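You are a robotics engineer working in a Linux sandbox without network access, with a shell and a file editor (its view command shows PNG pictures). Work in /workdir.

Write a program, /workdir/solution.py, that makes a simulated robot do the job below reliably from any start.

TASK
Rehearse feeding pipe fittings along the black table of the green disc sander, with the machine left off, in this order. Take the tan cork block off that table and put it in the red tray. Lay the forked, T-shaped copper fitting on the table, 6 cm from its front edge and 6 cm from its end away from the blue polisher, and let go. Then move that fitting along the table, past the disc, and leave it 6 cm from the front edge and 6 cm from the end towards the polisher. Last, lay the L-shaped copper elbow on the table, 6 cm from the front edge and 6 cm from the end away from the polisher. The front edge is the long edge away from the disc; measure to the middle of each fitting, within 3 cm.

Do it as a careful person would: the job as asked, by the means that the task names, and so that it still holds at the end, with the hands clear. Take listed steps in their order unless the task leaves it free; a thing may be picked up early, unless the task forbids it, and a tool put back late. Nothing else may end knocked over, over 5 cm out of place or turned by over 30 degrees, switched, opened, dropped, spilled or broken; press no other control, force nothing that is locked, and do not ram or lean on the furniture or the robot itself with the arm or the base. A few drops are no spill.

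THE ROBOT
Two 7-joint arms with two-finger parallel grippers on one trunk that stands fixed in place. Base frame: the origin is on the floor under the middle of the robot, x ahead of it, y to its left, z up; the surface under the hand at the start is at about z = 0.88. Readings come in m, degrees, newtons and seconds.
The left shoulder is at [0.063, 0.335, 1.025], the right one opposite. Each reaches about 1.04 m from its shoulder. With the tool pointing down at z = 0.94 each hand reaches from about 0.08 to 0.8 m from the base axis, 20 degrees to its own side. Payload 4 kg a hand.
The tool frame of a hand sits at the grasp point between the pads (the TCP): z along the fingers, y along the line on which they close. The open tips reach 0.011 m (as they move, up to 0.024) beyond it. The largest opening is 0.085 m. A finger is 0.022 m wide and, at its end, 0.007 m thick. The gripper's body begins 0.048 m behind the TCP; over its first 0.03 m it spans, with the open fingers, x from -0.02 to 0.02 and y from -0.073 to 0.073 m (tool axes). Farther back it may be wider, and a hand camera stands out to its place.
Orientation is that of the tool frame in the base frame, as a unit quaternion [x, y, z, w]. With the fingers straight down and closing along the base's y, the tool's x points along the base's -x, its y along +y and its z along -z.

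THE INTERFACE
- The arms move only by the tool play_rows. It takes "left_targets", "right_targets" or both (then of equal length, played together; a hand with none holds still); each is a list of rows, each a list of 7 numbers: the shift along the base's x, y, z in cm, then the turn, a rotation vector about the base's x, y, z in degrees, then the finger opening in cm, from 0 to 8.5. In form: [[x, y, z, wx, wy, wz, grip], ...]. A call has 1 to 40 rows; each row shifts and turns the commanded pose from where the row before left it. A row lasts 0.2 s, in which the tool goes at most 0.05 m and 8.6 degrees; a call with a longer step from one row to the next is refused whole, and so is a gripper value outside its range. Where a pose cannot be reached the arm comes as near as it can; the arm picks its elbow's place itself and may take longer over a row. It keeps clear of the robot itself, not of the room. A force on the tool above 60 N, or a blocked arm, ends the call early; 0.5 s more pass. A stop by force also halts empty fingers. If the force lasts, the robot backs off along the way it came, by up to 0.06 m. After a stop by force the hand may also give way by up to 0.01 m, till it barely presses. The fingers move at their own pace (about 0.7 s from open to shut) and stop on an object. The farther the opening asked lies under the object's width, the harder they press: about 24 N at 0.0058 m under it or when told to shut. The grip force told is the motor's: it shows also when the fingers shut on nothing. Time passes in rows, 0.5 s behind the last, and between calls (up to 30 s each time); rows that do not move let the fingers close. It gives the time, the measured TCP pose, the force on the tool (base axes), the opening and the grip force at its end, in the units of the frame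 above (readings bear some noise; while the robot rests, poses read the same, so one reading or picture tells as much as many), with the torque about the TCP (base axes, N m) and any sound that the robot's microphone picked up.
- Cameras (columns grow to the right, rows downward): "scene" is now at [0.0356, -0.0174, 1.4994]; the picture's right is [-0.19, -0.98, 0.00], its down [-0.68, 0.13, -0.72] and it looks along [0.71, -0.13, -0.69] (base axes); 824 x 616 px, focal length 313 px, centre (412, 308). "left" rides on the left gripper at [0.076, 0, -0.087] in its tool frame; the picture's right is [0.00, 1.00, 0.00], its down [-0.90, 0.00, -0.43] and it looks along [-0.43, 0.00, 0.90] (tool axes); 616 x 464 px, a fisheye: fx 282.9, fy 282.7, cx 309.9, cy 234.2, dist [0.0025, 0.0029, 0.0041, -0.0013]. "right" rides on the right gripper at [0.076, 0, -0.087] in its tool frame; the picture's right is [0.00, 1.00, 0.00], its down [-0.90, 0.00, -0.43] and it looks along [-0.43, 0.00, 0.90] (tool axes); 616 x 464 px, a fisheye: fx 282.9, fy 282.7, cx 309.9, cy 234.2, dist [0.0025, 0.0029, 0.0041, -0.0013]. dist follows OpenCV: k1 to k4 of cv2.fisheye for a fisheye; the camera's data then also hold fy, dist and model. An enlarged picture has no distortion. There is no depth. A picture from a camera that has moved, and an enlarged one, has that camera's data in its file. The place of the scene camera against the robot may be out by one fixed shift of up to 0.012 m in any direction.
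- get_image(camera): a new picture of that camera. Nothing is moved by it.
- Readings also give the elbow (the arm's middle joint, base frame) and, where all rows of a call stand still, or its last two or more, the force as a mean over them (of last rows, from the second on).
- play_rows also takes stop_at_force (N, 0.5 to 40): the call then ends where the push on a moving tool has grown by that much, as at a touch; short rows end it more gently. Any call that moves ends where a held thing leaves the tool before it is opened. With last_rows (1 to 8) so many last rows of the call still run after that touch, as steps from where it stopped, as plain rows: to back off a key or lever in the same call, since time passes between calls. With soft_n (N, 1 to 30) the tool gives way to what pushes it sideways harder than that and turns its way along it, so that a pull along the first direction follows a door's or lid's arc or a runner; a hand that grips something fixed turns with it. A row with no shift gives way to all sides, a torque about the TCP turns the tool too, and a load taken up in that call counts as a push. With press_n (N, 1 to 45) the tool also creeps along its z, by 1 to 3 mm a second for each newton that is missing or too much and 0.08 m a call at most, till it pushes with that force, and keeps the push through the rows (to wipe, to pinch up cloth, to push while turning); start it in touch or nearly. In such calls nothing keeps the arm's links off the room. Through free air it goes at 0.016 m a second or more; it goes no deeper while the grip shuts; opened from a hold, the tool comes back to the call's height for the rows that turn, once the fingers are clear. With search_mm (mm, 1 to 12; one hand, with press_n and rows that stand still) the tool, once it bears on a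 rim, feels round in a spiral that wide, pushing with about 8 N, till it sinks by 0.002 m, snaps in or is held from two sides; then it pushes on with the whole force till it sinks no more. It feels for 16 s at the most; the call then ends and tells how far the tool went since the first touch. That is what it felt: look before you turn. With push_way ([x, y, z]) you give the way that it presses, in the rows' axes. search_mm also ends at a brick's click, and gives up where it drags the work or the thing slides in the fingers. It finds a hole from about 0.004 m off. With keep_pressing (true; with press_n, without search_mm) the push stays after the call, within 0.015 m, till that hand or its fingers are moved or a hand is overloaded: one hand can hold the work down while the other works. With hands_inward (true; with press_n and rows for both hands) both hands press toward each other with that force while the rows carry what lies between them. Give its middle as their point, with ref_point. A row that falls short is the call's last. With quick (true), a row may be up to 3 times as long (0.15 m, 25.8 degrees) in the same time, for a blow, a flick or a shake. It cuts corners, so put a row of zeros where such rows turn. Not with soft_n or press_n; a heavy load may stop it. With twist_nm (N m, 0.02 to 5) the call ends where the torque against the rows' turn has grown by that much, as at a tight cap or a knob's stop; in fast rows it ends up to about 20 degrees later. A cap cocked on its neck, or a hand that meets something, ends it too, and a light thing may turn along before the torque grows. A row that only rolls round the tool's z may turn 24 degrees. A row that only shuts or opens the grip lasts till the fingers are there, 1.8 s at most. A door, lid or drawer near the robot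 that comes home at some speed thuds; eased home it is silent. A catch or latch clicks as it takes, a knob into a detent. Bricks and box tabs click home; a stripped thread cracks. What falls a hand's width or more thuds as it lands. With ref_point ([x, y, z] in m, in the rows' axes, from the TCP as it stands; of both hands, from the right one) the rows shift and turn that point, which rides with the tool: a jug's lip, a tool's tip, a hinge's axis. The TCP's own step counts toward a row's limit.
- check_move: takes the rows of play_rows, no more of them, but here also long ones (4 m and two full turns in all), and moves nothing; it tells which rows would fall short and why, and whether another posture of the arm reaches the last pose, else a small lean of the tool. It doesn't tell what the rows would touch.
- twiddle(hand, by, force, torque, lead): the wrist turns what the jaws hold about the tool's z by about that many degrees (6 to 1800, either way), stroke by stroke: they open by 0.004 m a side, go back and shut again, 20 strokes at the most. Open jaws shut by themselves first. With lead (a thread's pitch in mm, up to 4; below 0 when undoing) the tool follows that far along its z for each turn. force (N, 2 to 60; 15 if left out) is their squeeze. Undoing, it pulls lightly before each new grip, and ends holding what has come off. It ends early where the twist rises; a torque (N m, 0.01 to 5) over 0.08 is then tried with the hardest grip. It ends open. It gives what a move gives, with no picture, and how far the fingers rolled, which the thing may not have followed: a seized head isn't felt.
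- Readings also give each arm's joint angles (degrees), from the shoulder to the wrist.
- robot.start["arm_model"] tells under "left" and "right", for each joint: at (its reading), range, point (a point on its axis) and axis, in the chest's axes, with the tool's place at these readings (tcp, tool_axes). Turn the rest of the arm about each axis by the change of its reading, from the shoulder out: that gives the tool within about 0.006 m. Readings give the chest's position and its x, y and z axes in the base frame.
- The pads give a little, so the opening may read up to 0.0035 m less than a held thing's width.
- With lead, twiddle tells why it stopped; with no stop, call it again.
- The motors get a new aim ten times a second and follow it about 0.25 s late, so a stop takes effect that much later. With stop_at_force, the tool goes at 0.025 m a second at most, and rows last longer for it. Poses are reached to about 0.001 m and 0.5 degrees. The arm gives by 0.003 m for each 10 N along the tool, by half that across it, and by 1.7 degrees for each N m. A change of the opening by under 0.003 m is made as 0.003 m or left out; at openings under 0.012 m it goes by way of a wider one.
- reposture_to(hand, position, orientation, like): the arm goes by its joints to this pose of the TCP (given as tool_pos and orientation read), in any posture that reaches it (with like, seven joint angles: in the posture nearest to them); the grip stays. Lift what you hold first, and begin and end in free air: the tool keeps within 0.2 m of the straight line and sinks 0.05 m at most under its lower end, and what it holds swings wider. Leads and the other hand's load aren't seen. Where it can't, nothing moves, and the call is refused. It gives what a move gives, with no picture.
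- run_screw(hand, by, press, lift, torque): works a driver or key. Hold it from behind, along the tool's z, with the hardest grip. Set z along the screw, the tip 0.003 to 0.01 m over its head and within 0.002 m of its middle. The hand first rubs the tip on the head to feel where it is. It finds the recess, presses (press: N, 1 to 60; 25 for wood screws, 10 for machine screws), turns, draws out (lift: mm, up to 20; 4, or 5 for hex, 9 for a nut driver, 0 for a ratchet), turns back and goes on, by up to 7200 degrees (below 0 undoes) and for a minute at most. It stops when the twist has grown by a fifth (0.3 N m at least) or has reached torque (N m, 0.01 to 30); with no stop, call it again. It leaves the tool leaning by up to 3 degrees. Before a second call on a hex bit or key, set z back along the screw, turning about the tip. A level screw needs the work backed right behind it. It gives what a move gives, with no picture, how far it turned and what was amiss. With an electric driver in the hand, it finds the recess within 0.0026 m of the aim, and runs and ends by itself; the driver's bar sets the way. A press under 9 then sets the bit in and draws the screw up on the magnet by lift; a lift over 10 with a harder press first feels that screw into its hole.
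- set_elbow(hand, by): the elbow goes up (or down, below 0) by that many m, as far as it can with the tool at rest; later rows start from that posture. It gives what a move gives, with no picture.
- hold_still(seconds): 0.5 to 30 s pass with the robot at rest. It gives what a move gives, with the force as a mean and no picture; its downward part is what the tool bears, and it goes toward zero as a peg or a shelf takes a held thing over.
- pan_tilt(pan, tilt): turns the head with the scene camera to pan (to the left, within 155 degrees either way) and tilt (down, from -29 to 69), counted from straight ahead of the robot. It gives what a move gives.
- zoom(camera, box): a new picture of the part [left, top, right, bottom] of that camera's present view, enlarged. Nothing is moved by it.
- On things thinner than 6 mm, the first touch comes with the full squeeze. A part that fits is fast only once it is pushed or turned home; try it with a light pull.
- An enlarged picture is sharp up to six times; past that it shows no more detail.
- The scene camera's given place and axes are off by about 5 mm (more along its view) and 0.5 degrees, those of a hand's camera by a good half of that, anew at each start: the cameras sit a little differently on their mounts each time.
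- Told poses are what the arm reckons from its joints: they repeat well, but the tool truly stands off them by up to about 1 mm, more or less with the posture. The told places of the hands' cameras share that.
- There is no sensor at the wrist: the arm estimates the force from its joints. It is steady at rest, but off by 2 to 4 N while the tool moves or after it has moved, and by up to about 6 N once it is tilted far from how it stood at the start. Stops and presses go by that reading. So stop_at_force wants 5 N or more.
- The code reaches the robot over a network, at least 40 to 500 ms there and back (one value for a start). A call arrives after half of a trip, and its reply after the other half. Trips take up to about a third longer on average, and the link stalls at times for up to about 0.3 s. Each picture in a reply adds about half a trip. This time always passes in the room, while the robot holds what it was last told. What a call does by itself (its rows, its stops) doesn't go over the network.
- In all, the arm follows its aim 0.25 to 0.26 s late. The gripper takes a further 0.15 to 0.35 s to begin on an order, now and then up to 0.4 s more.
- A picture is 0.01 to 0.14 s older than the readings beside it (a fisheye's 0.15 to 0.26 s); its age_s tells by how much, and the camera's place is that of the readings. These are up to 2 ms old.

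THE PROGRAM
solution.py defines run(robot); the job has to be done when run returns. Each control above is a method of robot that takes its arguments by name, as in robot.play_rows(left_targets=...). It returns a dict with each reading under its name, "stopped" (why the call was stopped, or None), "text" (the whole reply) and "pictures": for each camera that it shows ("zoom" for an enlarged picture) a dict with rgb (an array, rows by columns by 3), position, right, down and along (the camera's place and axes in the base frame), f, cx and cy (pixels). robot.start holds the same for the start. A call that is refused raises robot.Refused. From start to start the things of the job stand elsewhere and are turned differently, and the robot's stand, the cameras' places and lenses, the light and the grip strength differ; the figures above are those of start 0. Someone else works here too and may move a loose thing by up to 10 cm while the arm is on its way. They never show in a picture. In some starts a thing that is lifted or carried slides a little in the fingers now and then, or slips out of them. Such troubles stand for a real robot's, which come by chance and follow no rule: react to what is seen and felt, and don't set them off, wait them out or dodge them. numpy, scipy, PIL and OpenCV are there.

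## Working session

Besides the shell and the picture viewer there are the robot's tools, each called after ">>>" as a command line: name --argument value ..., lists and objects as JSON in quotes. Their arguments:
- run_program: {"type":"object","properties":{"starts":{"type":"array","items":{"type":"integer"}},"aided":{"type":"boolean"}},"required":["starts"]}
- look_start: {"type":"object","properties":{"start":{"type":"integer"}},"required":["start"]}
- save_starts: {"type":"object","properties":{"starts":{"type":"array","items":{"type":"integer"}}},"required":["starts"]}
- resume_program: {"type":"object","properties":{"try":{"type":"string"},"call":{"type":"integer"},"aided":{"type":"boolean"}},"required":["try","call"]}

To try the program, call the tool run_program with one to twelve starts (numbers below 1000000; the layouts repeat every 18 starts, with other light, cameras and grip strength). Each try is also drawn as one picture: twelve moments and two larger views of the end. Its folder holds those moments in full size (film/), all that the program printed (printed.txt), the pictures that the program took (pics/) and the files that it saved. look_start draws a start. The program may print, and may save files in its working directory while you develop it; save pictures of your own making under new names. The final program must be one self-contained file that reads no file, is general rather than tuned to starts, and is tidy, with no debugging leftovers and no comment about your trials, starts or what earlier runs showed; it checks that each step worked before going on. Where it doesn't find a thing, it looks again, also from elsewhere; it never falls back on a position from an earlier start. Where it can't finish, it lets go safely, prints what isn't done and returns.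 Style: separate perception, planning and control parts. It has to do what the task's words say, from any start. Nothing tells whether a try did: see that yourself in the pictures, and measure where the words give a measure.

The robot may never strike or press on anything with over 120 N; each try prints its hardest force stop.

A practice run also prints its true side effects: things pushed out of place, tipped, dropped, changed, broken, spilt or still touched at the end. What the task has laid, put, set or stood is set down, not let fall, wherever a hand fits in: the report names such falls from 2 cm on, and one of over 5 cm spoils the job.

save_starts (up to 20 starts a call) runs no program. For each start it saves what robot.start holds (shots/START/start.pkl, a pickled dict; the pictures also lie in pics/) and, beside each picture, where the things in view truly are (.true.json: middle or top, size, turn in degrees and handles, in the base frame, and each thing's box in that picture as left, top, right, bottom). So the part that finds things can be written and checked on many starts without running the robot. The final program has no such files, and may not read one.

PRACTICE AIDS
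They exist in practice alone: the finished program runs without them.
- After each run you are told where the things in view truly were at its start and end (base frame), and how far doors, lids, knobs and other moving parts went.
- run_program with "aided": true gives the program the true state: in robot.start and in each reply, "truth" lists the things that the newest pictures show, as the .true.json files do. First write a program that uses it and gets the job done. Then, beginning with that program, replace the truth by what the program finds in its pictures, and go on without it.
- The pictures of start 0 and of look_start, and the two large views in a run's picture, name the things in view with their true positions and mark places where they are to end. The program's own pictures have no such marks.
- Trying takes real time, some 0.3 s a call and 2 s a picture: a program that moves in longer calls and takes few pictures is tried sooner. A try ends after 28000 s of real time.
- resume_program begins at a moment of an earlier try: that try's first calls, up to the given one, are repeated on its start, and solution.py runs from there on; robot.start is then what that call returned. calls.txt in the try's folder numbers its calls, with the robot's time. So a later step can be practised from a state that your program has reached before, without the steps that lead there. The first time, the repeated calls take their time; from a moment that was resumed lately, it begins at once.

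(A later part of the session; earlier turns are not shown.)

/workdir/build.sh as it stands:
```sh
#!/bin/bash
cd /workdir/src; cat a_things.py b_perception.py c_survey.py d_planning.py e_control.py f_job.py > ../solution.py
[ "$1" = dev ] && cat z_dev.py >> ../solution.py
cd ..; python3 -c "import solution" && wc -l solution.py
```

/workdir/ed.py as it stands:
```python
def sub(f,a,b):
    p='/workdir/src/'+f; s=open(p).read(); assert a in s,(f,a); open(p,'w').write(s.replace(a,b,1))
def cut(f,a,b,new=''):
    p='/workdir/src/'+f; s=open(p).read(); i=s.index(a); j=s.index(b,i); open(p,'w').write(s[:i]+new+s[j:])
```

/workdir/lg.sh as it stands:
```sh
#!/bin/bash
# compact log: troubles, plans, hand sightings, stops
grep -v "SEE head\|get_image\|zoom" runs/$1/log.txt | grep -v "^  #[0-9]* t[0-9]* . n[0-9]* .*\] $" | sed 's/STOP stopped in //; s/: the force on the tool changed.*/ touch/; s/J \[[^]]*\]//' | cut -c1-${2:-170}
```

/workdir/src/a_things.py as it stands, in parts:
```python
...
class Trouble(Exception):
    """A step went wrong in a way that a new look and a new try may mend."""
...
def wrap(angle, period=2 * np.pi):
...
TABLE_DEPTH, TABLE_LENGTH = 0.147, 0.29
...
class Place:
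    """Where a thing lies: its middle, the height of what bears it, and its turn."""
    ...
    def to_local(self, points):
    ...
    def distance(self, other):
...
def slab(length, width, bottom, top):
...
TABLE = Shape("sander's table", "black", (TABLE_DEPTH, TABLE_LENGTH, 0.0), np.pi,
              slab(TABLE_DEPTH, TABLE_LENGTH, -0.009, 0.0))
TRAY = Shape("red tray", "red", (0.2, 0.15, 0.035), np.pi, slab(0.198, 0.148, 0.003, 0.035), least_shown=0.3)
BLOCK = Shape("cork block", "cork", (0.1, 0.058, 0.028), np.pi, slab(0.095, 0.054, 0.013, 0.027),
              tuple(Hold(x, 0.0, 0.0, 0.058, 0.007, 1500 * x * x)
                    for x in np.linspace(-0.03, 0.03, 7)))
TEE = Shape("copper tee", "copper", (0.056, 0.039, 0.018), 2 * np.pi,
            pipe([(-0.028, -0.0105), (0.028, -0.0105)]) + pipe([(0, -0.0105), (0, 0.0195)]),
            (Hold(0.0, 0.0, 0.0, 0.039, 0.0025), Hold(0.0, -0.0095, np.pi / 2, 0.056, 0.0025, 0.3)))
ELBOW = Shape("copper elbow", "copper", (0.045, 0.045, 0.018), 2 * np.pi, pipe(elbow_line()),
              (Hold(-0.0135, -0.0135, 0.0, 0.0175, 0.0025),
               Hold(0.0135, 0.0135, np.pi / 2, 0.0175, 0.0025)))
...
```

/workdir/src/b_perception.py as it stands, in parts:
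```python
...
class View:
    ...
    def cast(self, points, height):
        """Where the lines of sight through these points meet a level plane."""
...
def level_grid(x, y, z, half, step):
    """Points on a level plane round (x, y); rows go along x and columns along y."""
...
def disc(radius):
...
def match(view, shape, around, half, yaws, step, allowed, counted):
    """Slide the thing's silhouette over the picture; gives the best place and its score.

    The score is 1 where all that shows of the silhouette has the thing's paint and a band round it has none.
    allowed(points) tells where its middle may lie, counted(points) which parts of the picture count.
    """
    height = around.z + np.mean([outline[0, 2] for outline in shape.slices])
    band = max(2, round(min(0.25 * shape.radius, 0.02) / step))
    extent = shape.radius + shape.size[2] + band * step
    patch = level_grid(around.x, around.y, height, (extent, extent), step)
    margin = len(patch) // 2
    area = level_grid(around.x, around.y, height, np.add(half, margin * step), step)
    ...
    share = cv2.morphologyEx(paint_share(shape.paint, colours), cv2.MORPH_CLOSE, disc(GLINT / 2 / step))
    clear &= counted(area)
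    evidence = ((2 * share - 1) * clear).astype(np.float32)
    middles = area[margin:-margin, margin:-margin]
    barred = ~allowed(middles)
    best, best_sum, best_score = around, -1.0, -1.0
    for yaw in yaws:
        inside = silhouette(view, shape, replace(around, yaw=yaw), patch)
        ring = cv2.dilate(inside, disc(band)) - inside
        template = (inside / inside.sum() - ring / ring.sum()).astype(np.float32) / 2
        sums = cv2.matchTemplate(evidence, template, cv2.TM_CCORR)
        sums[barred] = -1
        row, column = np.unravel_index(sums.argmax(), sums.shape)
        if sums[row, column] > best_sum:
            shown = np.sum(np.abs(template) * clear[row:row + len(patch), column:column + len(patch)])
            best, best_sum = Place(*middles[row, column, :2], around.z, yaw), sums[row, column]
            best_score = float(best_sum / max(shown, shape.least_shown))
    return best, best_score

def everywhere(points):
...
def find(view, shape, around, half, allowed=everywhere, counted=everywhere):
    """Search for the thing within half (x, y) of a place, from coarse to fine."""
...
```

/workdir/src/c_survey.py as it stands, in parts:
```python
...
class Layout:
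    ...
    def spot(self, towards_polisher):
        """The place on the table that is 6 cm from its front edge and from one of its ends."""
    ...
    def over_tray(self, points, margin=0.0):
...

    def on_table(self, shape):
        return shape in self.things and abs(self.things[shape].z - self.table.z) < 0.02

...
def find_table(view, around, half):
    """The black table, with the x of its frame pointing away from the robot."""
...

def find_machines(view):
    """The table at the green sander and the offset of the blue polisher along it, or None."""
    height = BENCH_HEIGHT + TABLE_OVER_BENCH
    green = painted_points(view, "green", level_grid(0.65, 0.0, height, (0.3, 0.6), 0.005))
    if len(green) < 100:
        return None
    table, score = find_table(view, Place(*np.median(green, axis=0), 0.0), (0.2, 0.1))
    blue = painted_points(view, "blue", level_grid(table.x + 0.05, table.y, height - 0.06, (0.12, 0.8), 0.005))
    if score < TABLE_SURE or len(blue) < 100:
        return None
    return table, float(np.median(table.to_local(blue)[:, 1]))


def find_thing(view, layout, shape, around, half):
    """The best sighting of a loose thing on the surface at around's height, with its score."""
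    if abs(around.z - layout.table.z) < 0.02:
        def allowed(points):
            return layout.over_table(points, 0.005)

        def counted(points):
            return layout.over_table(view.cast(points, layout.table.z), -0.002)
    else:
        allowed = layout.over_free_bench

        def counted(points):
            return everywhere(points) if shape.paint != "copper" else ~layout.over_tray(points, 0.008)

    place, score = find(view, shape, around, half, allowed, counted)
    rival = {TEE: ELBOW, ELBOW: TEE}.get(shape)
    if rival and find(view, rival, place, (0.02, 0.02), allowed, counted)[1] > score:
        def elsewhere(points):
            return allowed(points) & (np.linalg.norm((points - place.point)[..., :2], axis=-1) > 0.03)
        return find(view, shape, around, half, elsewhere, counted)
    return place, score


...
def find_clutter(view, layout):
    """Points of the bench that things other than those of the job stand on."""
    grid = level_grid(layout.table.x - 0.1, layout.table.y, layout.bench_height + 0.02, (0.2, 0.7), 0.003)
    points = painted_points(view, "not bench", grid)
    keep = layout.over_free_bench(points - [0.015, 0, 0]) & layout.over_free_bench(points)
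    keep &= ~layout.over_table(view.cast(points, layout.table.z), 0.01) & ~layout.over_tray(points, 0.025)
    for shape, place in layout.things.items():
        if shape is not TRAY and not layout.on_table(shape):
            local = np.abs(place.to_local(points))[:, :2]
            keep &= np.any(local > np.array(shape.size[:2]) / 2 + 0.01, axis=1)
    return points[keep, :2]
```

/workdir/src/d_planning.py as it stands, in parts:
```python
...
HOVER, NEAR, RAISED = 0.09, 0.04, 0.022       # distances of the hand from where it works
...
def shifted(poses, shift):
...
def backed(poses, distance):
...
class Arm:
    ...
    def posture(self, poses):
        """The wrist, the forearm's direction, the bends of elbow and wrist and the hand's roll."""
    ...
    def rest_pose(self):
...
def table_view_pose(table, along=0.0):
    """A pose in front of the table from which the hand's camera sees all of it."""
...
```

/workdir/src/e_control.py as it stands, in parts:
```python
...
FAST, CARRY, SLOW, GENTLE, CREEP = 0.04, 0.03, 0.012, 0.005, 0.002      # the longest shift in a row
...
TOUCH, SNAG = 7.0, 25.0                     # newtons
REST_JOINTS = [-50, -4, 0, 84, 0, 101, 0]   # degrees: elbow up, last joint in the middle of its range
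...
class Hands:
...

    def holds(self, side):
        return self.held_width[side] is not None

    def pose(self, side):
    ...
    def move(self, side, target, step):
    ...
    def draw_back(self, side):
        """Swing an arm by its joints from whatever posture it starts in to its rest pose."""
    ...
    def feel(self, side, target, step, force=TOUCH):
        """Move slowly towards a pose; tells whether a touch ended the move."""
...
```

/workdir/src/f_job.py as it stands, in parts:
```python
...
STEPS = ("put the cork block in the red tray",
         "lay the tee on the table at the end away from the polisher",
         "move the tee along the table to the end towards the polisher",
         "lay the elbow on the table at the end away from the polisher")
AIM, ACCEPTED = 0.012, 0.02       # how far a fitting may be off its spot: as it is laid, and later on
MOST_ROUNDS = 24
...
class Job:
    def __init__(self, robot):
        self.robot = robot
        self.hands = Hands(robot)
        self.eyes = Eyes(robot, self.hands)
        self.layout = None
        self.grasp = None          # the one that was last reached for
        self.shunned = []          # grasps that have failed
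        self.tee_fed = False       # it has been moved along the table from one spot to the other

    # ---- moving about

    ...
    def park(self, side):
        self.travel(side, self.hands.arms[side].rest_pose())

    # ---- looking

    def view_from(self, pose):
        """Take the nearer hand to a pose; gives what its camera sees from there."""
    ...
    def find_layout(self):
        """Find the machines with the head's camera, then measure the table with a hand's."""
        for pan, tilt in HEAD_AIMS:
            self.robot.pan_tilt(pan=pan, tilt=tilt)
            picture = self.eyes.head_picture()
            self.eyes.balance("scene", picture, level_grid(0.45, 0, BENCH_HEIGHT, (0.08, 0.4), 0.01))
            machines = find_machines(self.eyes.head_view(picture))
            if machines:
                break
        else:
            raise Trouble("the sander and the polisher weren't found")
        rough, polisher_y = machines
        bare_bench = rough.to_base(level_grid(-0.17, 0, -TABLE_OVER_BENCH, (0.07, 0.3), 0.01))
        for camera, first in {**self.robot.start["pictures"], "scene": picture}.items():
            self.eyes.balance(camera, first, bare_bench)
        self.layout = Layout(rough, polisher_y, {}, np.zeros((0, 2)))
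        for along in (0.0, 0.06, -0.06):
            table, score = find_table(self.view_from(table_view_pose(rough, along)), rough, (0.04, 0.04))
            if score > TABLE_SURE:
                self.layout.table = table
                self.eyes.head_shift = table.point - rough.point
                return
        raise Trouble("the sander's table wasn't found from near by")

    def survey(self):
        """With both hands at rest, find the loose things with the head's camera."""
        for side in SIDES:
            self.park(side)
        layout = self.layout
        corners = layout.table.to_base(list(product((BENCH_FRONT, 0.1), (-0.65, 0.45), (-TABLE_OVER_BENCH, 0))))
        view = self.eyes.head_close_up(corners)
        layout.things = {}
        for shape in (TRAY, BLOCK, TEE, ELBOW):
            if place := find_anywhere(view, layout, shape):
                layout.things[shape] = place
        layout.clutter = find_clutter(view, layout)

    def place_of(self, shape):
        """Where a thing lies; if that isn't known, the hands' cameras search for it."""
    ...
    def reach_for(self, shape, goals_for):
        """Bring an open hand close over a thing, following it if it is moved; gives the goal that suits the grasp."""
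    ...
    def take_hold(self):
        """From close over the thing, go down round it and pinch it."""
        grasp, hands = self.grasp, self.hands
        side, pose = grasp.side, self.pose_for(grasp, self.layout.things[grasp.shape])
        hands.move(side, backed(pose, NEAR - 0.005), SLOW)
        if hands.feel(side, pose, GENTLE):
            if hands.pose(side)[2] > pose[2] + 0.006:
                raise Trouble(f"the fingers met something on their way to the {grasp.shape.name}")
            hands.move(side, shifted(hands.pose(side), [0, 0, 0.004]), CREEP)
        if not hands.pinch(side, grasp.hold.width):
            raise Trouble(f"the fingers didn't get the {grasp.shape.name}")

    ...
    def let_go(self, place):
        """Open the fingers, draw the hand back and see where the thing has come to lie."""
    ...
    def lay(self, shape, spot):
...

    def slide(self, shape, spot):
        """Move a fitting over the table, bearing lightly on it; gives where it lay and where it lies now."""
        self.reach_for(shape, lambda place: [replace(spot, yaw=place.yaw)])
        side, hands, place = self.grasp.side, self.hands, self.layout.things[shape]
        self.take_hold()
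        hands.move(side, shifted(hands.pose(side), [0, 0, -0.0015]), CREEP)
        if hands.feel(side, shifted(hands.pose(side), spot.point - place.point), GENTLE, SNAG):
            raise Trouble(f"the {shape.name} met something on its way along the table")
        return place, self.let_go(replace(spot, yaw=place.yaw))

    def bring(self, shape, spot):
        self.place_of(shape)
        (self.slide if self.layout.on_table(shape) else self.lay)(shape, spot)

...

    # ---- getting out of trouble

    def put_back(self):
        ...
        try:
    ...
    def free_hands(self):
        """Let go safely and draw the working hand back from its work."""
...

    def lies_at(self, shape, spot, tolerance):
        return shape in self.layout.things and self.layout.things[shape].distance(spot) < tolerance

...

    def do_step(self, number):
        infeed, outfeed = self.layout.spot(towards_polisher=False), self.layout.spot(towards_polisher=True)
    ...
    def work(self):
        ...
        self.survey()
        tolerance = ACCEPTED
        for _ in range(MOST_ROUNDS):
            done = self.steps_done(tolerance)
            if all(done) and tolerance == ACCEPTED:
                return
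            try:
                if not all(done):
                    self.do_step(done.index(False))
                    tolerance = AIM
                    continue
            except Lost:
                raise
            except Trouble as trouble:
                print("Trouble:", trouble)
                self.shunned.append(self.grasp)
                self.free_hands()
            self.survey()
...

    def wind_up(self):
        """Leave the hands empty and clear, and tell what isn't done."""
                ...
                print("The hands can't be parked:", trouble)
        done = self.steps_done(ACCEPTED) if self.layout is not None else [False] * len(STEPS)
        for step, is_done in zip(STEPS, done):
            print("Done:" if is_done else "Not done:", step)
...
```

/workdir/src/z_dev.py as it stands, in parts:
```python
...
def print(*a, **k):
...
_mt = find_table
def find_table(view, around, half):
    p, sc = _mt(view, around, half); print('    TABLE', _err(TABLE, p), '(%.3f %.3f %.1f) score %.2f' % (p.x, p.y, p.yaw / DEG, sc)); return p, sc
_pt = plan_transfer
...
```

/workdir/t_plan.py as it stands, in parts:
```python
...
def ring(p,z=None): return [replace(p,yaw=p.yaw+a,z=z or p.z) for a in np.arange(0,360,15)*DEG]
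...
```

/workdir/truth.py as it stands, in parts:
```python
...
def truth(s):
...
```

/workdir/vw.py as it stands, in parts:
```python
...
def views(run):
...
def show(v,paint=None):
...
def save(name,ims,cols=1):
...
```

```bash
cd /workdir; ./lg.sh 008_start4; ./lg.sh 008_start5; tail -14 runs/008_start5/log.txt | cut -c1-150
```

```text
    TABLE err 511 -98 yaw 72 (true [0.51, 0.1, 1.08] tilt None) (1.021 0.002 71.9) score 0.31
    TABLE err 525 -102 yaw 71 (true [0.51, 0.1, 1.08] tilt None) (1.035 -0.002 70.6) score 0.32
    TABLE err 518 -103 yaw -69 (true [0.51, 0.1, 1.08] tilt None) (1.028 -0.003 -69.4) score 0.31
Giving up: the sander and the polisher weren't found
Not done: put the cork block in the red tray
Not done: lay the tee on the table at the end away from the polisher
Not done: move the tee along the table to the end towards the polisher
Not done: lay the elbow on the table at the end away from the polisher
    TABLE err 3 1 yaw 0 (true [0.61, 0.1, 1.08] tilt None) (0.613 0.101 0.0) score 0.67
    TABLE err 23 1 yaw -7 (true [0.61, 0.1, 1.08] tilt None) (0.633 0.101 -6.9) score 0.51
Now: put the cork block in the red tray
    PLAN left cork block hold 0.000 0.000 w 0.058 pitch 20 goal 0.465 -0.291 340
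    SEE hand cork block z1.080 (0.589 0.133 4) score 0.82 err 5 2 yaw 1 (true [0.584, 0.131, 1.094] tilt 0)
    SEE hand cork block z1.080 (0.589 0.132 2) score 0.79 err 5 1 yaw -0 (true [0.584, 0.131, 1.094] tilt 0)
    SEE hand red tray z0.880 (0.455 -0.295 40) score 0.94 err 7 1 yaw -1 (true [0.448, -0.296, 0.897] tilt 0)
  #29 t63 l n13 {'stop_at_force': 7.0} pos [0.4521, -0.2944, 0.9127] w 0.0579 F [0.8, 1.0, -1.7]  row 11 (left hand) touch
    SEE hand cork block z0.884 (0.454 -0.292 158) score 0.86 err 4 0 yaw -2 (true [0.45, -0.292, 0.898] tilt 0)
Now: lay the tee on the table at the end away from the polisher
    PLAN right copper tee hold 0.000 -0.009 w 0.056 pitch 40 goal 0.629 0.187 293
    SEE hand copper tee z0.880 (0.500 0.196 252) score 0.94 err -2 -0 yaw 0 (true [0.502, 0.196, 0.889] tilt 0)
    PLAN left copper tee hold 0.000 0.000 w 0.039 pitch 40 goal 0.629 0.187 233
    SEE hand copper tee z0.880 (0.500 0.201 252) score 0.95 err -2 5 yaw -0 (true [0.502, 0.196, 0.889] tilt 0)
    SEE hand copper tee z0.880 (0.500 0.199 252) score 0.94 err -2 3 yaw -0 (true [0.502, 0.196, 0.889] tilt 0)
  #56 t114 l n13 {'stop_at_force': 7.0} pos [0.6242, 0.1824, 1.1072] w 0.0387 F [1.7, 1.5, -0.7]  row 10 (left hand) touch
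    SEE hand copper tee z1.080 (0.627 0.191 234) score 0.90 err -1 5 yaw -1 (true [0.628, 0.186, 1.089] tilt 0)
Now: move the tee along the table to the end towards the polisher
    PLAN left copper tee hold 0.000 -0.009 w 0.056 pitch 20 goal 0.609 0.019 234
    SEE hand copper tee z1.080 (0.631 0.185 234) score 0.92 err 3 -1 yaw -1 (true [0.628, 0.186, 1.089] tilt 0)
    SEE hand copper tee z1.080 (0.630 0.186 234) score 0.89 err 2 0 yaw -1 (true [0.628, 0.186, 1.089] tilt 0)
    SEE hand copper tee z1.080 (0.612 0.020 234) score 0.88 err 4 -1 yaw -0 (true [0.608, 0.021, 1.089] tilt 0)
Now: lay the elbow on the table at the end away from the polisher
    PLAN left copper elbow hold 0.013 0.013 w 0.018 pitch 20 goal 0.629 0.187 38
    SEE hand copper elbow z0.880 (0.427 0.279 351) score 0.95 err -3 -2 yaw 0 (true [0.43, 0.281, 0.889] tilt 0)
    PLAN left copper elbow hold 0.013 0.013 w 0.018 pitch 20 goal 0.629 0.187 38
    SEE hand copper elbow z0.880 (0.427 0.279 351) score 0.95 err -3 -2 yaw 0 (true [0.43, 0.281, 0.889] tilt 0)
    SEE hand copper elbow z0.880 (0.427 0.280 351) score 0.95 err -3 -1 yaw 0 (true [0.43, 0.281, 0.889] tilt 0)
  #94 t176 l n13 {'stop_at_force': 7.0} pos [0.6292, 0.2101, 1.1092] w 0.0183 F [-0.5, 1.0, -0.1]  row 9 (left hand) touch
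    SEE hand copper elbow z1.080 (0.632 0.187 40) score 0.91 err -1 -2 yaw 0 (true [0.633, 0.189, 1.089] tilt 0)
Now: move the tee along the table to the end towards the polisher
    PLAN left copper tee hold 0.000 -0.009 w 0.056 pitch 30 goal 0.609 0.019 233
    SEE hand copper tee z1.080 (0.611 0.019 234) score 0.91 err 3 -2 yaw -0 (true [0.608, 0.021, 1.089] tilt 0)
    PLAN left copper tee hold 0.000 -0.009 w 0.056 pitch 20 goal 0.609 0.019 234
    SEE hand copper tee z1.080 (0.611 0.020 234) score 0.89 err 3 -1 yaw -0 (true [0.608, 0.021, 1.089] tilt 0)
    SEE hand copper tee z1.080 (0.610 0.021 234) score 0.91 err 2 -0 yaw -0 (true [0.608, 0.021, 1.089] tilt 0)
    SEE hand copper tee z1.080 (0.612 0.020 234) score 0.89 err 4 -1 yaw -0 (true [0.608, 0.021, 1.089] tilt 0)
Now: lay the elbow on the table at the end away from the polisher
    PLAN left copper elbow hold 0.013 0.013 w 0.018 pitch 20 goal 0.629 0.187 36
    SEE hand copper elbow z1.080 (0.631 0.187 39) score 0.91 err -2 -2 yaw -1 (true [0.633, 0.189, 1.089] tilt 0)
    PLAN left copper elbow hold 0.013 0.013 w 0.018 pitch 20 goal 0.629 0.187 39
    SEE hand copper elbow z1.080 (0.632 0.188 39) score 0.90 err -1 -1 yaw -1 (true [0.633, 0.189, 1.089] tilt 0)
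    SEE hand copper elbow z1.080 (0.631 0.187 40) score 0.90 err -2 -2 yaw 0 (true [0.633, 0.189, 1.089] tilt 0)
    SEE hand copper elbow z1.080 (0.632 0.187 42) score 0.90 err -1 -2 yaw -1 (true [0.633, 0.189, 1.089] tilt 0)
Now: move the tee along the table to the end towards the polisher
    PLAN right copper tee hold 0.000 0.000 w 0.039 pitch 30 goal 0.609 0.019 230
    SEE hand copper tee z1.080 (0.608 0.021 234) score 0.92 err -0 -0 yaw -0 (true [0.608, 0.021, 1.089] tilt 0)
    PLAN right copper tee hold 0.000 0.000 w 0.039 pitch 30 goal 0.609 0.019 234
    SEE hand copper tee z1.080 (0.608 0.020 232) score 0.90 err -0 -1 yaw -2 (true [0.608, 0.021, 1.089] tilt 0)
    SEE hand copper tee z1.080 (0.608 0.020 234) score 0.92 err -0 -1 yaw -0 (true [0.608, 0.021, 1.089] tilt 0)
    SEE hand copper tee z1.080 (0.609 0.020 234) score 0.89 err 0 -0 yaw -0 (true [0.609, 0.02, 1.089] tilt 0)
Now: lay the elbow on the table at the end away from the polisher
    PLAN right copper elbow hold -0.013 -0.013 w 0.018 pitch 40 goal 0.629 0.187 37
    SEE hand copper elbow z1.080 (0.628 0.189 41) score 0.87 err -5 0 yaw -2 (true [0.633, 0.189, 1.089] tilt 0)
    PLAN left copper elbow hold 0.013 0.013 w 0.018 pitch 20 goal 0.629 0.187 41
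    SEE hand copper elbow z1.080 (0.633 0.187 42) score 0.90 err -0 -2 yaw -1 (true [0.633, 0.189, 1.089] tilt 0)
    SEE hand copper elbow z1.080 (0.632 0.188 42) score 0.91 err -1 -1 yaw -1 (true [0.633, 0.189, 1.089] tilt 0)
    SEE hand copper elbow z1.080 (0.632 0.187 45) score 0.93 err -1 -2 yaw 0 (true [0.633, 0.189, 1.089] tilt 0)
Now: move the tee along the table to the end towards the polisher
    PLAN left copper tee hold 0.000 -0.009 w 0.056 pitch 30 goal 0.609 0.019 230
    SEE hand copper tee z1.080 (0.612 0.019 234) score 0.93 err 3 -1 yaw -0 (true [0.609, 0.02, 1.089] tilt 0)
    PLAN left copper tee hold 0.000 -0.009 w 0.056 pitch 20 goal 0.609 0.019 234
    SEE hand copper tee z1.080 (0.613 0.020 234) score 0.88 err 4 -0 yaw -0 (true [0.609, 0.02, 1.089] tilt 0)
    SEE hand copper tee z1.080 (0.612 0.021 234) score 0.91 err 3 1 yaw -0 (true [0.609, 0.02, 1.089] tilt 0)
    SEE hand copper tee z1.080 (0.610 0.019 234) score 0.91 err 3 -1 yaw -0 (true [0.607, 0.02, 1.089] tilt 0)
Now: lay the elbow on the table at the end away from the polisher
    PLAN left copper elbow hold 0.013 0.013 w 0.018 pitch 20 goal 0.629 0.187 37
    SEE hand copper elbow z1.080 (0.632 0.186 45) score 0.92 err -1 -3 yaw 0 (true [0.633, 0.189, 1.089] tilt 0)
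    PLAN left copper elbow hold 0.013 0.013 w 0.018 pitch 20 goal 0.629 0.187 45
    SEE hand copper elbow z1.080 (0.632 0.187 45) score 0.91 err -1 -2 yaw 0 (true [0.633, 0.189, 1.089] tilt 0)
    SEE hand copper elbow z1.080 (0.631 0.188 45) score 0.89 err -2 -1 yaw 0 (true [0.633, 0.189, 1.089] tilt 0)
    SEE hand copper elbow z1.080 (0.632 0.188 45) score 0.89 err -1 -2 yaw -2 (true [0.633, 0.19, 1.089] tilt 0)
Done: put the cork block in the red tray
Done: lay the tee on the table at the end away from the polisher
Done: move the tee along the table to the end towards the polisher
Done: lay the elbow on the table at the end away from the polisher
  #215 t345 l n18  pos [0.2121, 0.5461, 1.1949] w 0.0396 F [0.4, 0.5, -1.2] J [-145, -17, -60, 83, -15, 105, 27] 
  #216 get_image {'camera': 'scene'}
  #217 zoom {'camera': 'scene', 'box': [0, 162, 794, 406]}
    SEE head red tray z0.880 (0.466 -0.293 40) score 0.78 err 17 4 yaw -1 (true [0.449, -0.297, 0.897] tilt 0)
    SEE head cork block z0.880 (0.470 -0.289 162) score 0.84 err 20 3 yaw 2 (true [0.45, -0.292, 0.898] tilt 0)
    SEE head cork block z1.080 (0.707 0.062 83) score 0.20 err 257 354 yaw -77 (true [0.45, -0.292, 0.898] tilt 0)
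    SEE head copper tee z0.880 (0.463 -0.397 39) score 0.53 err -144 -417 yaw 165 (true [0.607, 0.02, 1.089] tilt 0)
    SEE head copper tee z1.080 (0.627 0.025 230) score 0.77 err 20 5 yaw -4 (true [0.607, 0.02, 1.089] tilt 0)
    SEE head copper elbow z0.880 (0.483 -0.404 178) score 0.42 err -150 -594 yaw 131 (true [0.633, 0.19, 1.089] tilt 0)
    SEE head copper elbow z1.080 (0.649 0.192 42) score 0.82 err 16 2 yaw -4 (true [0.633, 0.19, 1.089] tilt 0)
Done: put the cork block in the red tray
Done: lay the tee on the table at the end away from the polisher
Done: move the tee along the table to the end towards the polisher
Done: lay the elbow on the table at the end away from the polisher
```

```bash
cd /workdir; python3 -c "
from vw import *
ims=[]
for r in ('008_start5','008_start2','008_start3','008_start6','008_start7','006_start0'):
    V=views(r); v=[v for v in V if v.fisheye is not None][0]; ims.append(show(v,'black')[:330])
save('pics/a.png',[cv2.resize(i,None,fx=.75,fy=.75,interpolation=cv2.INTER_AREA) for i in ims],2)
v=views('008_start4')[0]; save('pics/b.png',[show(v,'green')])
"
```

```text
(no output)
```

View /workdir/pics/a.png

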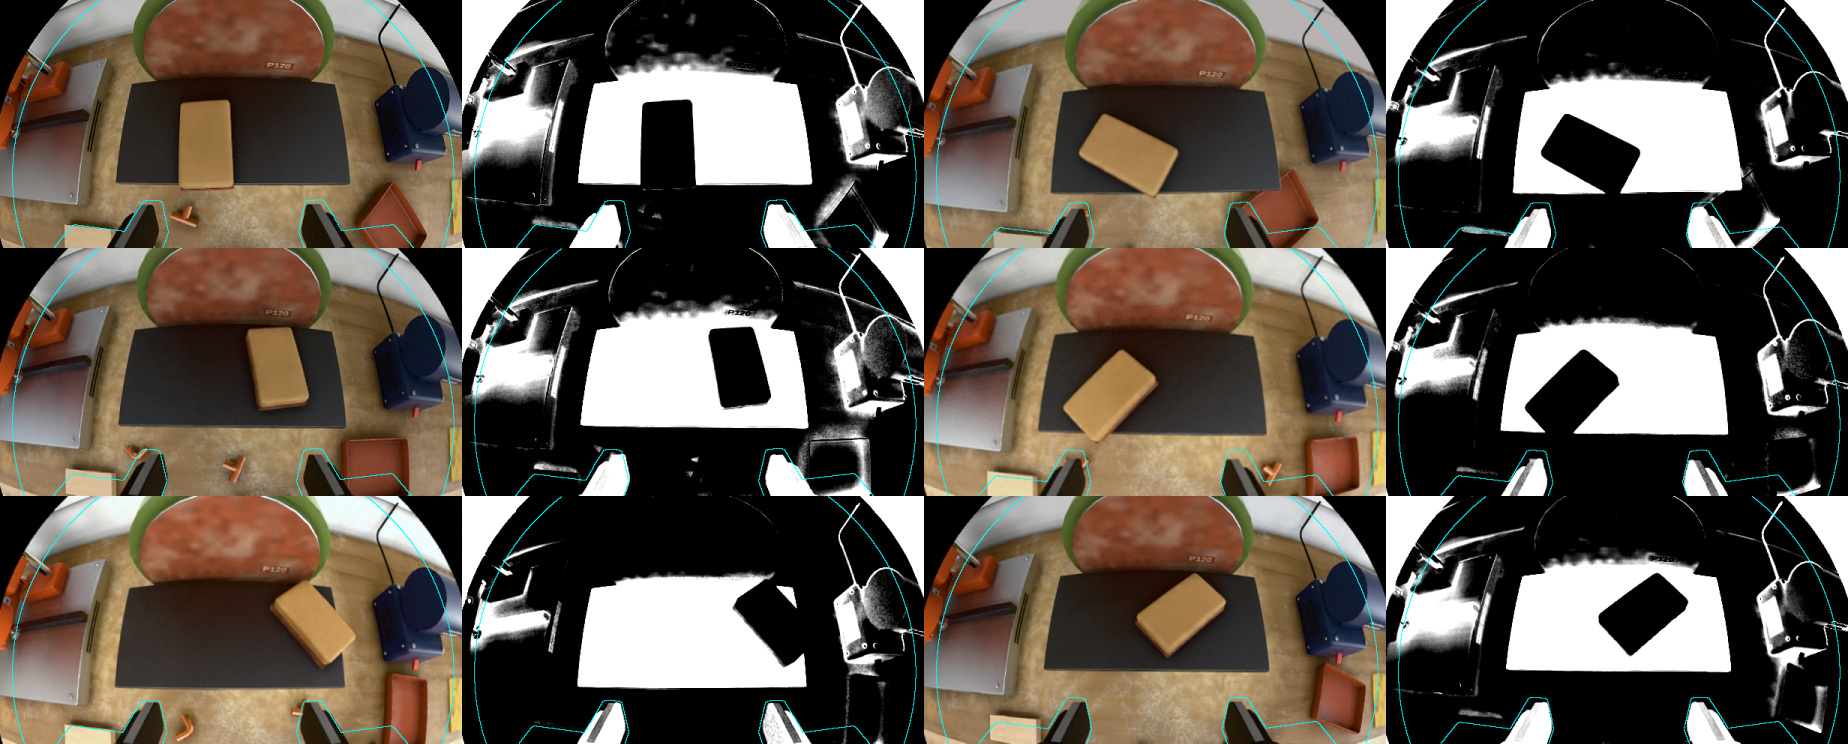

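View /workdir/pics/b.png

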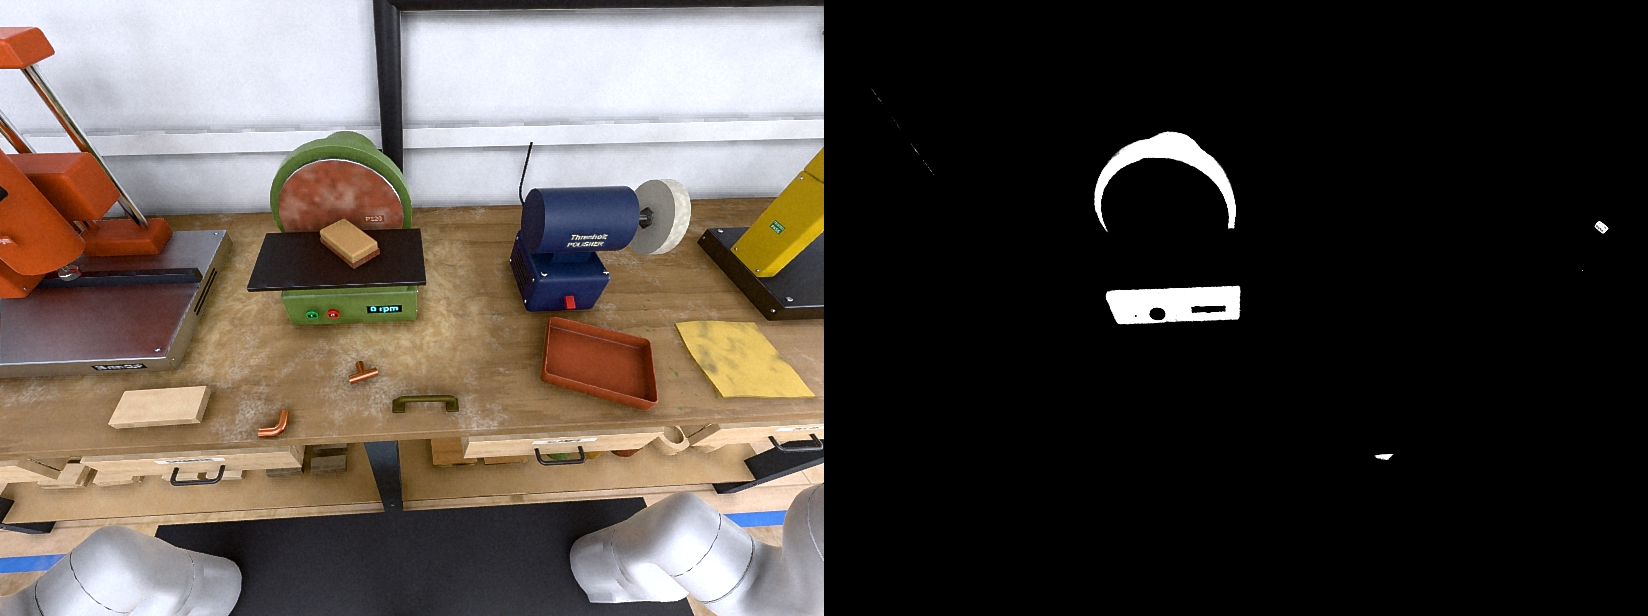

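```bash
cd /workdir; python3 - <<'EOF'
from ed import *
sub('b_perception.py','''        ring = cv2.dilate(inside, disc(band)) - inside
        template = (inside / inside.sum() - ring / ring.sum()).astype(np.float32) / 2
''','''        ring, rim = cv2.dilate(inside, disc(band)) - inside, inside - cv2.erode(inside, disc(1.4 * band))
        template = (rim / rim.sum() - ring / ring.sum()).astype(np.float32) / 2
''')
sub('b_perception.py',"The score is 1 where all that shows of the silhouette has the thing's paint and a band round it has none.","The score is 1 where a band inside the silhouette's outline has the thing's paint and one outside has none.")
sub('c_survey.py','''    table, score = find_table(view, Place(*np.median(green, axis=0), 0.0), (0.2, 0.1))
''','''    front = green[green[:, 0] < green[:, 0].min() + 0.05] if False else green[green[:, 0] <= np.percentile(green[:, 0], 10)]
    table, score = find_table(view, Place(*np.median(front, axis=0) + [0.13, 0, 0], 0.0), (0.12, 0.12))
'''.replace("green[green[:, 0] < green[:, 0].min() + 0.05] if False else ",""))
sub('c_survey.py','level_grid(0.65, 0.0, height, (0.3, 0.6), 0.005)','level_grid(0.55, 0.0, height, (0.3, 0.6), 0.005)')
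sub('c_survey.py','''            return everywhere(points) if shape.paint != "copper" else ~layout.over_tray(points, 0.008)
''','''            if shape.paint != "copper":
                return everywhere(points)
            at_rim = view.cast(points, layout.bench_height + TRAY.size[2])
            return ~layout.over_tray(points, 0.008) & ~layout.over_tray(at_rim, 0.008)
''')
sub('e_control.py','''    def holds(self, side):''','''    def is_wound_up(self, side):
        """Whether the shoulder's joints have crept far from their rest posture."""
        return abs(self.reading[f"{side}_joint angles"][0] - REST_JOINTS[0]) > 60

    def holds(self, side):''')
sub('f_job.py','''rest_pose())

    # ---- looking''','''rest_pose())
        if self.hands.is_wound_up(side):
            self.hands.draw_back(side)

    # ---- looking''')
sub('f_job.py',"AIM, ACCEPTED = 0.012, 0.02       # how far a fitting may be off its spot: as it is laid, and later on","TOLERANCE = 0.014                                # how far a fitting may be seen off its spot")
sub('f_job.py','''        self.tee_fed = False       # it has been moved along the table from one spot to the other
''','''        self.tee_fed = False       # it has been moved along the table from one spot to the other
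        self.surveyed = False      # nothing has been touched since the last survey
''')
sub('f_job.py','''        layout.clutter = find_clutter(view, layout)
''','''        layout.clutter = find_clutter(view, layout)
        self.surveyed = True
''')
sub('f_job.py','''        hands.move(side, backed(pose, NEAR - 0.005), SLOW)
''','''        self.surveyed = False
        hands.move(side, backed(pose, NEAR - 0.005), SLOW)
''')
cut('f_job.py','    def slide(self','    # ---- getting out','''    def slide(self, spot):
        """Pinch the fitting under the hand and move it over the table, bearing lightly on that."""
        hands, side, shape = self.hands, self.grasp.side, self.grasp.shape
        place = self.layout.things[shape]
        self.take_hold()
        hands.move(side, shifted(hands.pose(side), [0, 0, -0.0015]), CREEP)
        if hands.feel(side, shifted(hands.pose(side), spot.point - place.point), GENTLE, SNAG):
            raise Trouble(f"the {shape.name} met something on its way along the table")
        return self.let_go(replace(spot, yaw=place.yaw))

    def bring(self, shape, spot):
        """Get a fitting to a spot on the table, from the bench or from elsewhere on the table."""
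        if not self.layout.is_on_table(self.place_of(shape)):
            self.lay(shape, spot)
            return
        self.reach_for(shape, lambda place: [replace(spot, yaw=place.yaw)])
        if not self.lies_at(shape, spot):
            self.slide(spot)

    def feed_tee(self, infeed, outfeed):
        self.reach_for(TEE, lambda place: [replace(outfeed, yaw=place.yaw)])
        if self.lies_at(TEE, infeed):
            self.tee_fed = self.slide(outfeed).distance(outfeed) < 0.05

''')
cut('f_job.py','    def lies_at','    def do_step','''    def lies_at(self, shape, spot):
        return shape in self.layout.things and self.layout.things[shape].distance(spot) < TOLERANCE

    def steps_done(self):
        layout = self.layout
        if layout is None:
            return [False] * len(STEPS)
        infeed, outfeed = layout.spot(towards_polisher=False), layout.spot(towards_polisher=True)
        return [layout.in_tray(BLOCK),
                self.tee_fed or self.lies_at(TEE, infeed),
                self.tee_fed and self.lies_at(TEE, outfeed),
                self.lies_at(ELBOW, infeed)]

''')
cut('f_job.py','        tolerance = ACCEPTED\n        for _','    def wind_up','''        for _ in range(MOST_ROUNDS):
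            done = self.steps_done()
            if all(done) and self.surveyed:
                return
            try:
                self.survey() if all(done) else self.do_step(done.index(False))
            except Lost:
                raise
            except Trouble as trouble:
                print("Trouble:", trouble)
                self.shunned.append(self.grasp)
                self.free_hands()
                self.survey()

''')
sub('f_job.py','''        done = self.steps_done(ACCEPTED) if self.layout is not None else [False] * len(STEPS)
        for step, is_done in zip(STEPS, done):''','''        for step, is_done in zip(STEPS, self.steps_done()):''')
cut('c_survey.py','    def on_table','\n\nSURE','''    def is_on_table(self, place):
        return abs(place.z - self.table.z) < 0.02

    def in_tray(self, shape):
        place = self.things.get(shape)
        return place is not None and not self.is_on_table(place) and self.over_tray(place.point, -0.025)
''')
sub('c_survey.py','if abs(around.z - layout.table.z) < 0.02:','if layout.is_on_table(around):')
sub('c_survey.py','not layout.on_table(shape)','not layout.is_on_table(place)')
EOF
./build.sh dev; cat > t_tab.py <<'EOF'
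import sys,glob
from vw import *
S.print=lambda *a,**k:None
for r in sys.argv[1:]:
    V=views(r); t=V[-1].truth['sander table']['top']
    m=S.find_machines(V[0]); 
    if not m: print(r,'none'); continue
    ro=m[0]; H=[v for v in V if v.fisheye is not None]
    o='%s rough %.0f %.0f %.1f pol %.2f'%(r,1e3*(ro.x-t[0]-.0035),1e3*(ro.y-t[1]),ro.yaw/S.DEG,m[1])
    if H:
        p,sc=S.find_table(H[0],ro,(.04,.04)); o+=' | fine %.1f %.1f %.1f score %.2f'%(1e3*(p.x-t[0]-.0035),1e3*(p.y-t[1]),p.yaw/S.DEG,sc)
    print(o)
EOF
python3 t_tab.py $(ls runs | grep "^00[68]")
```

```text
1280 solution.py
006_start0 rough -15 -0 0.6 pol -0.46 | fine 2.7 -0.5 0.0 score 0.76
006_start1 rough -3 14 0.6 pol -0.47 | fine 2.6 -2.0 0.0 score 0.74
006_start2 rough 6 14 -0.6 pol -0.48
008_start2 rough 6 12 -0.6 pol -0.47 | fine 3.5 0.8 -1.2 score 0.73
008_start3 rough -8 -2 0.0 pol -0.45 | fine 2.1 -0.2 0.0 score 0.67
008_start4 rough -5 -3 0.0 pol -0.46
008_start5 rough -2 6 0.6 pol -0.47 | fine 3.8 -2.9 0.0 score 0.60
008_start6 rough -5 -3 0.6 pol -0.46 | fine 1.5 1.5 0.0 score 0.77
008_start7 rough 6 -2 0.0 pol -0.46 | fine 8.1 2.2 1.2 score 0.70
```

```bash
cd /workdir; python3 - <<'EOF'
from ed import *
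cut('c_survey.py','def find_table','def find_machines','''def find_table(view, around, half, counted=everywhere):
    """The black table, with the x of its frame pointing away from the robot."""
    place, score = find(view, TABLE, around, half, counted=counted)
    return replace(place, yaw=wrap(place.yaw, np.pi)), score


def measure_table(view, rough):
    """The table by its front edge and its ends; its back edge is lost in the disc's shade."""
    return find_table(view, rough, (0.04, 0.04), lambda points: rough.to_local(points)[..., 0] < 0.04)


''')
sub('f_job.py','find_table(self.view_from(table_view_pose(rough, along)), rough, (0.04, 0.04))','measure_table(self.view_from(table_view_pose(rough, along)), rough)')
sub('z_dev.py','''def find_table(view, around, half):
    p, sc = _mt(view, around, half)''','''def find_table(*a):
    p, sc = _mt(*a)''')
sub('a_things.py','slab(TABLE_DEPTH, TABLE_LENGTH, -0.009, 0.0))','slab(TABLE_DEPTH, TABLE_LENGTH, -0.009, 0.0), least_shown=0.5)')
EOF
sed -i 's/S.find_table(H\[0\],ro,(.04,.04))/S.measure_table(H[0],ro)/' t_tab.py; ./build.sh dev; python3 t_tab.py $(ls runs | grep "^00[68]")
```

```text
1285 solution.py
006_start0 rough -15 -0 0.6 pol -0.46 | fine 2.7 -0.5 0.0 score 0.96
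006_start1 rough -3 14 0.6 pol -0.47 | fine 1.0 -2.0 0.0 score 0.92
006_start2 rough 6 14 -0.6 pol -0.48
008_start2 rough 6 12 -0.6 pol -0.47 | fine 0.3 2.5 0.0 score 0.82
008_start3 rough -8 -2 0.0 pol -0.45 | fine 2.1 -0.2 0.0 score 0.95
008_start4 rough -5 -3 0.0 pol -0.46
008_start5 rough -2 6 0.6 pol -0.47 | fine 3.8 -2.9 0.0 score 0.72
008_start6 rough -5 -3 0.6 pol -0.46 | fine 1.5 1.5 0.0 score 0.83
008_start7 rough 6 -2 0.0 pol -0.46 | fine 4.8 2.2 0.0 score 0.79
```

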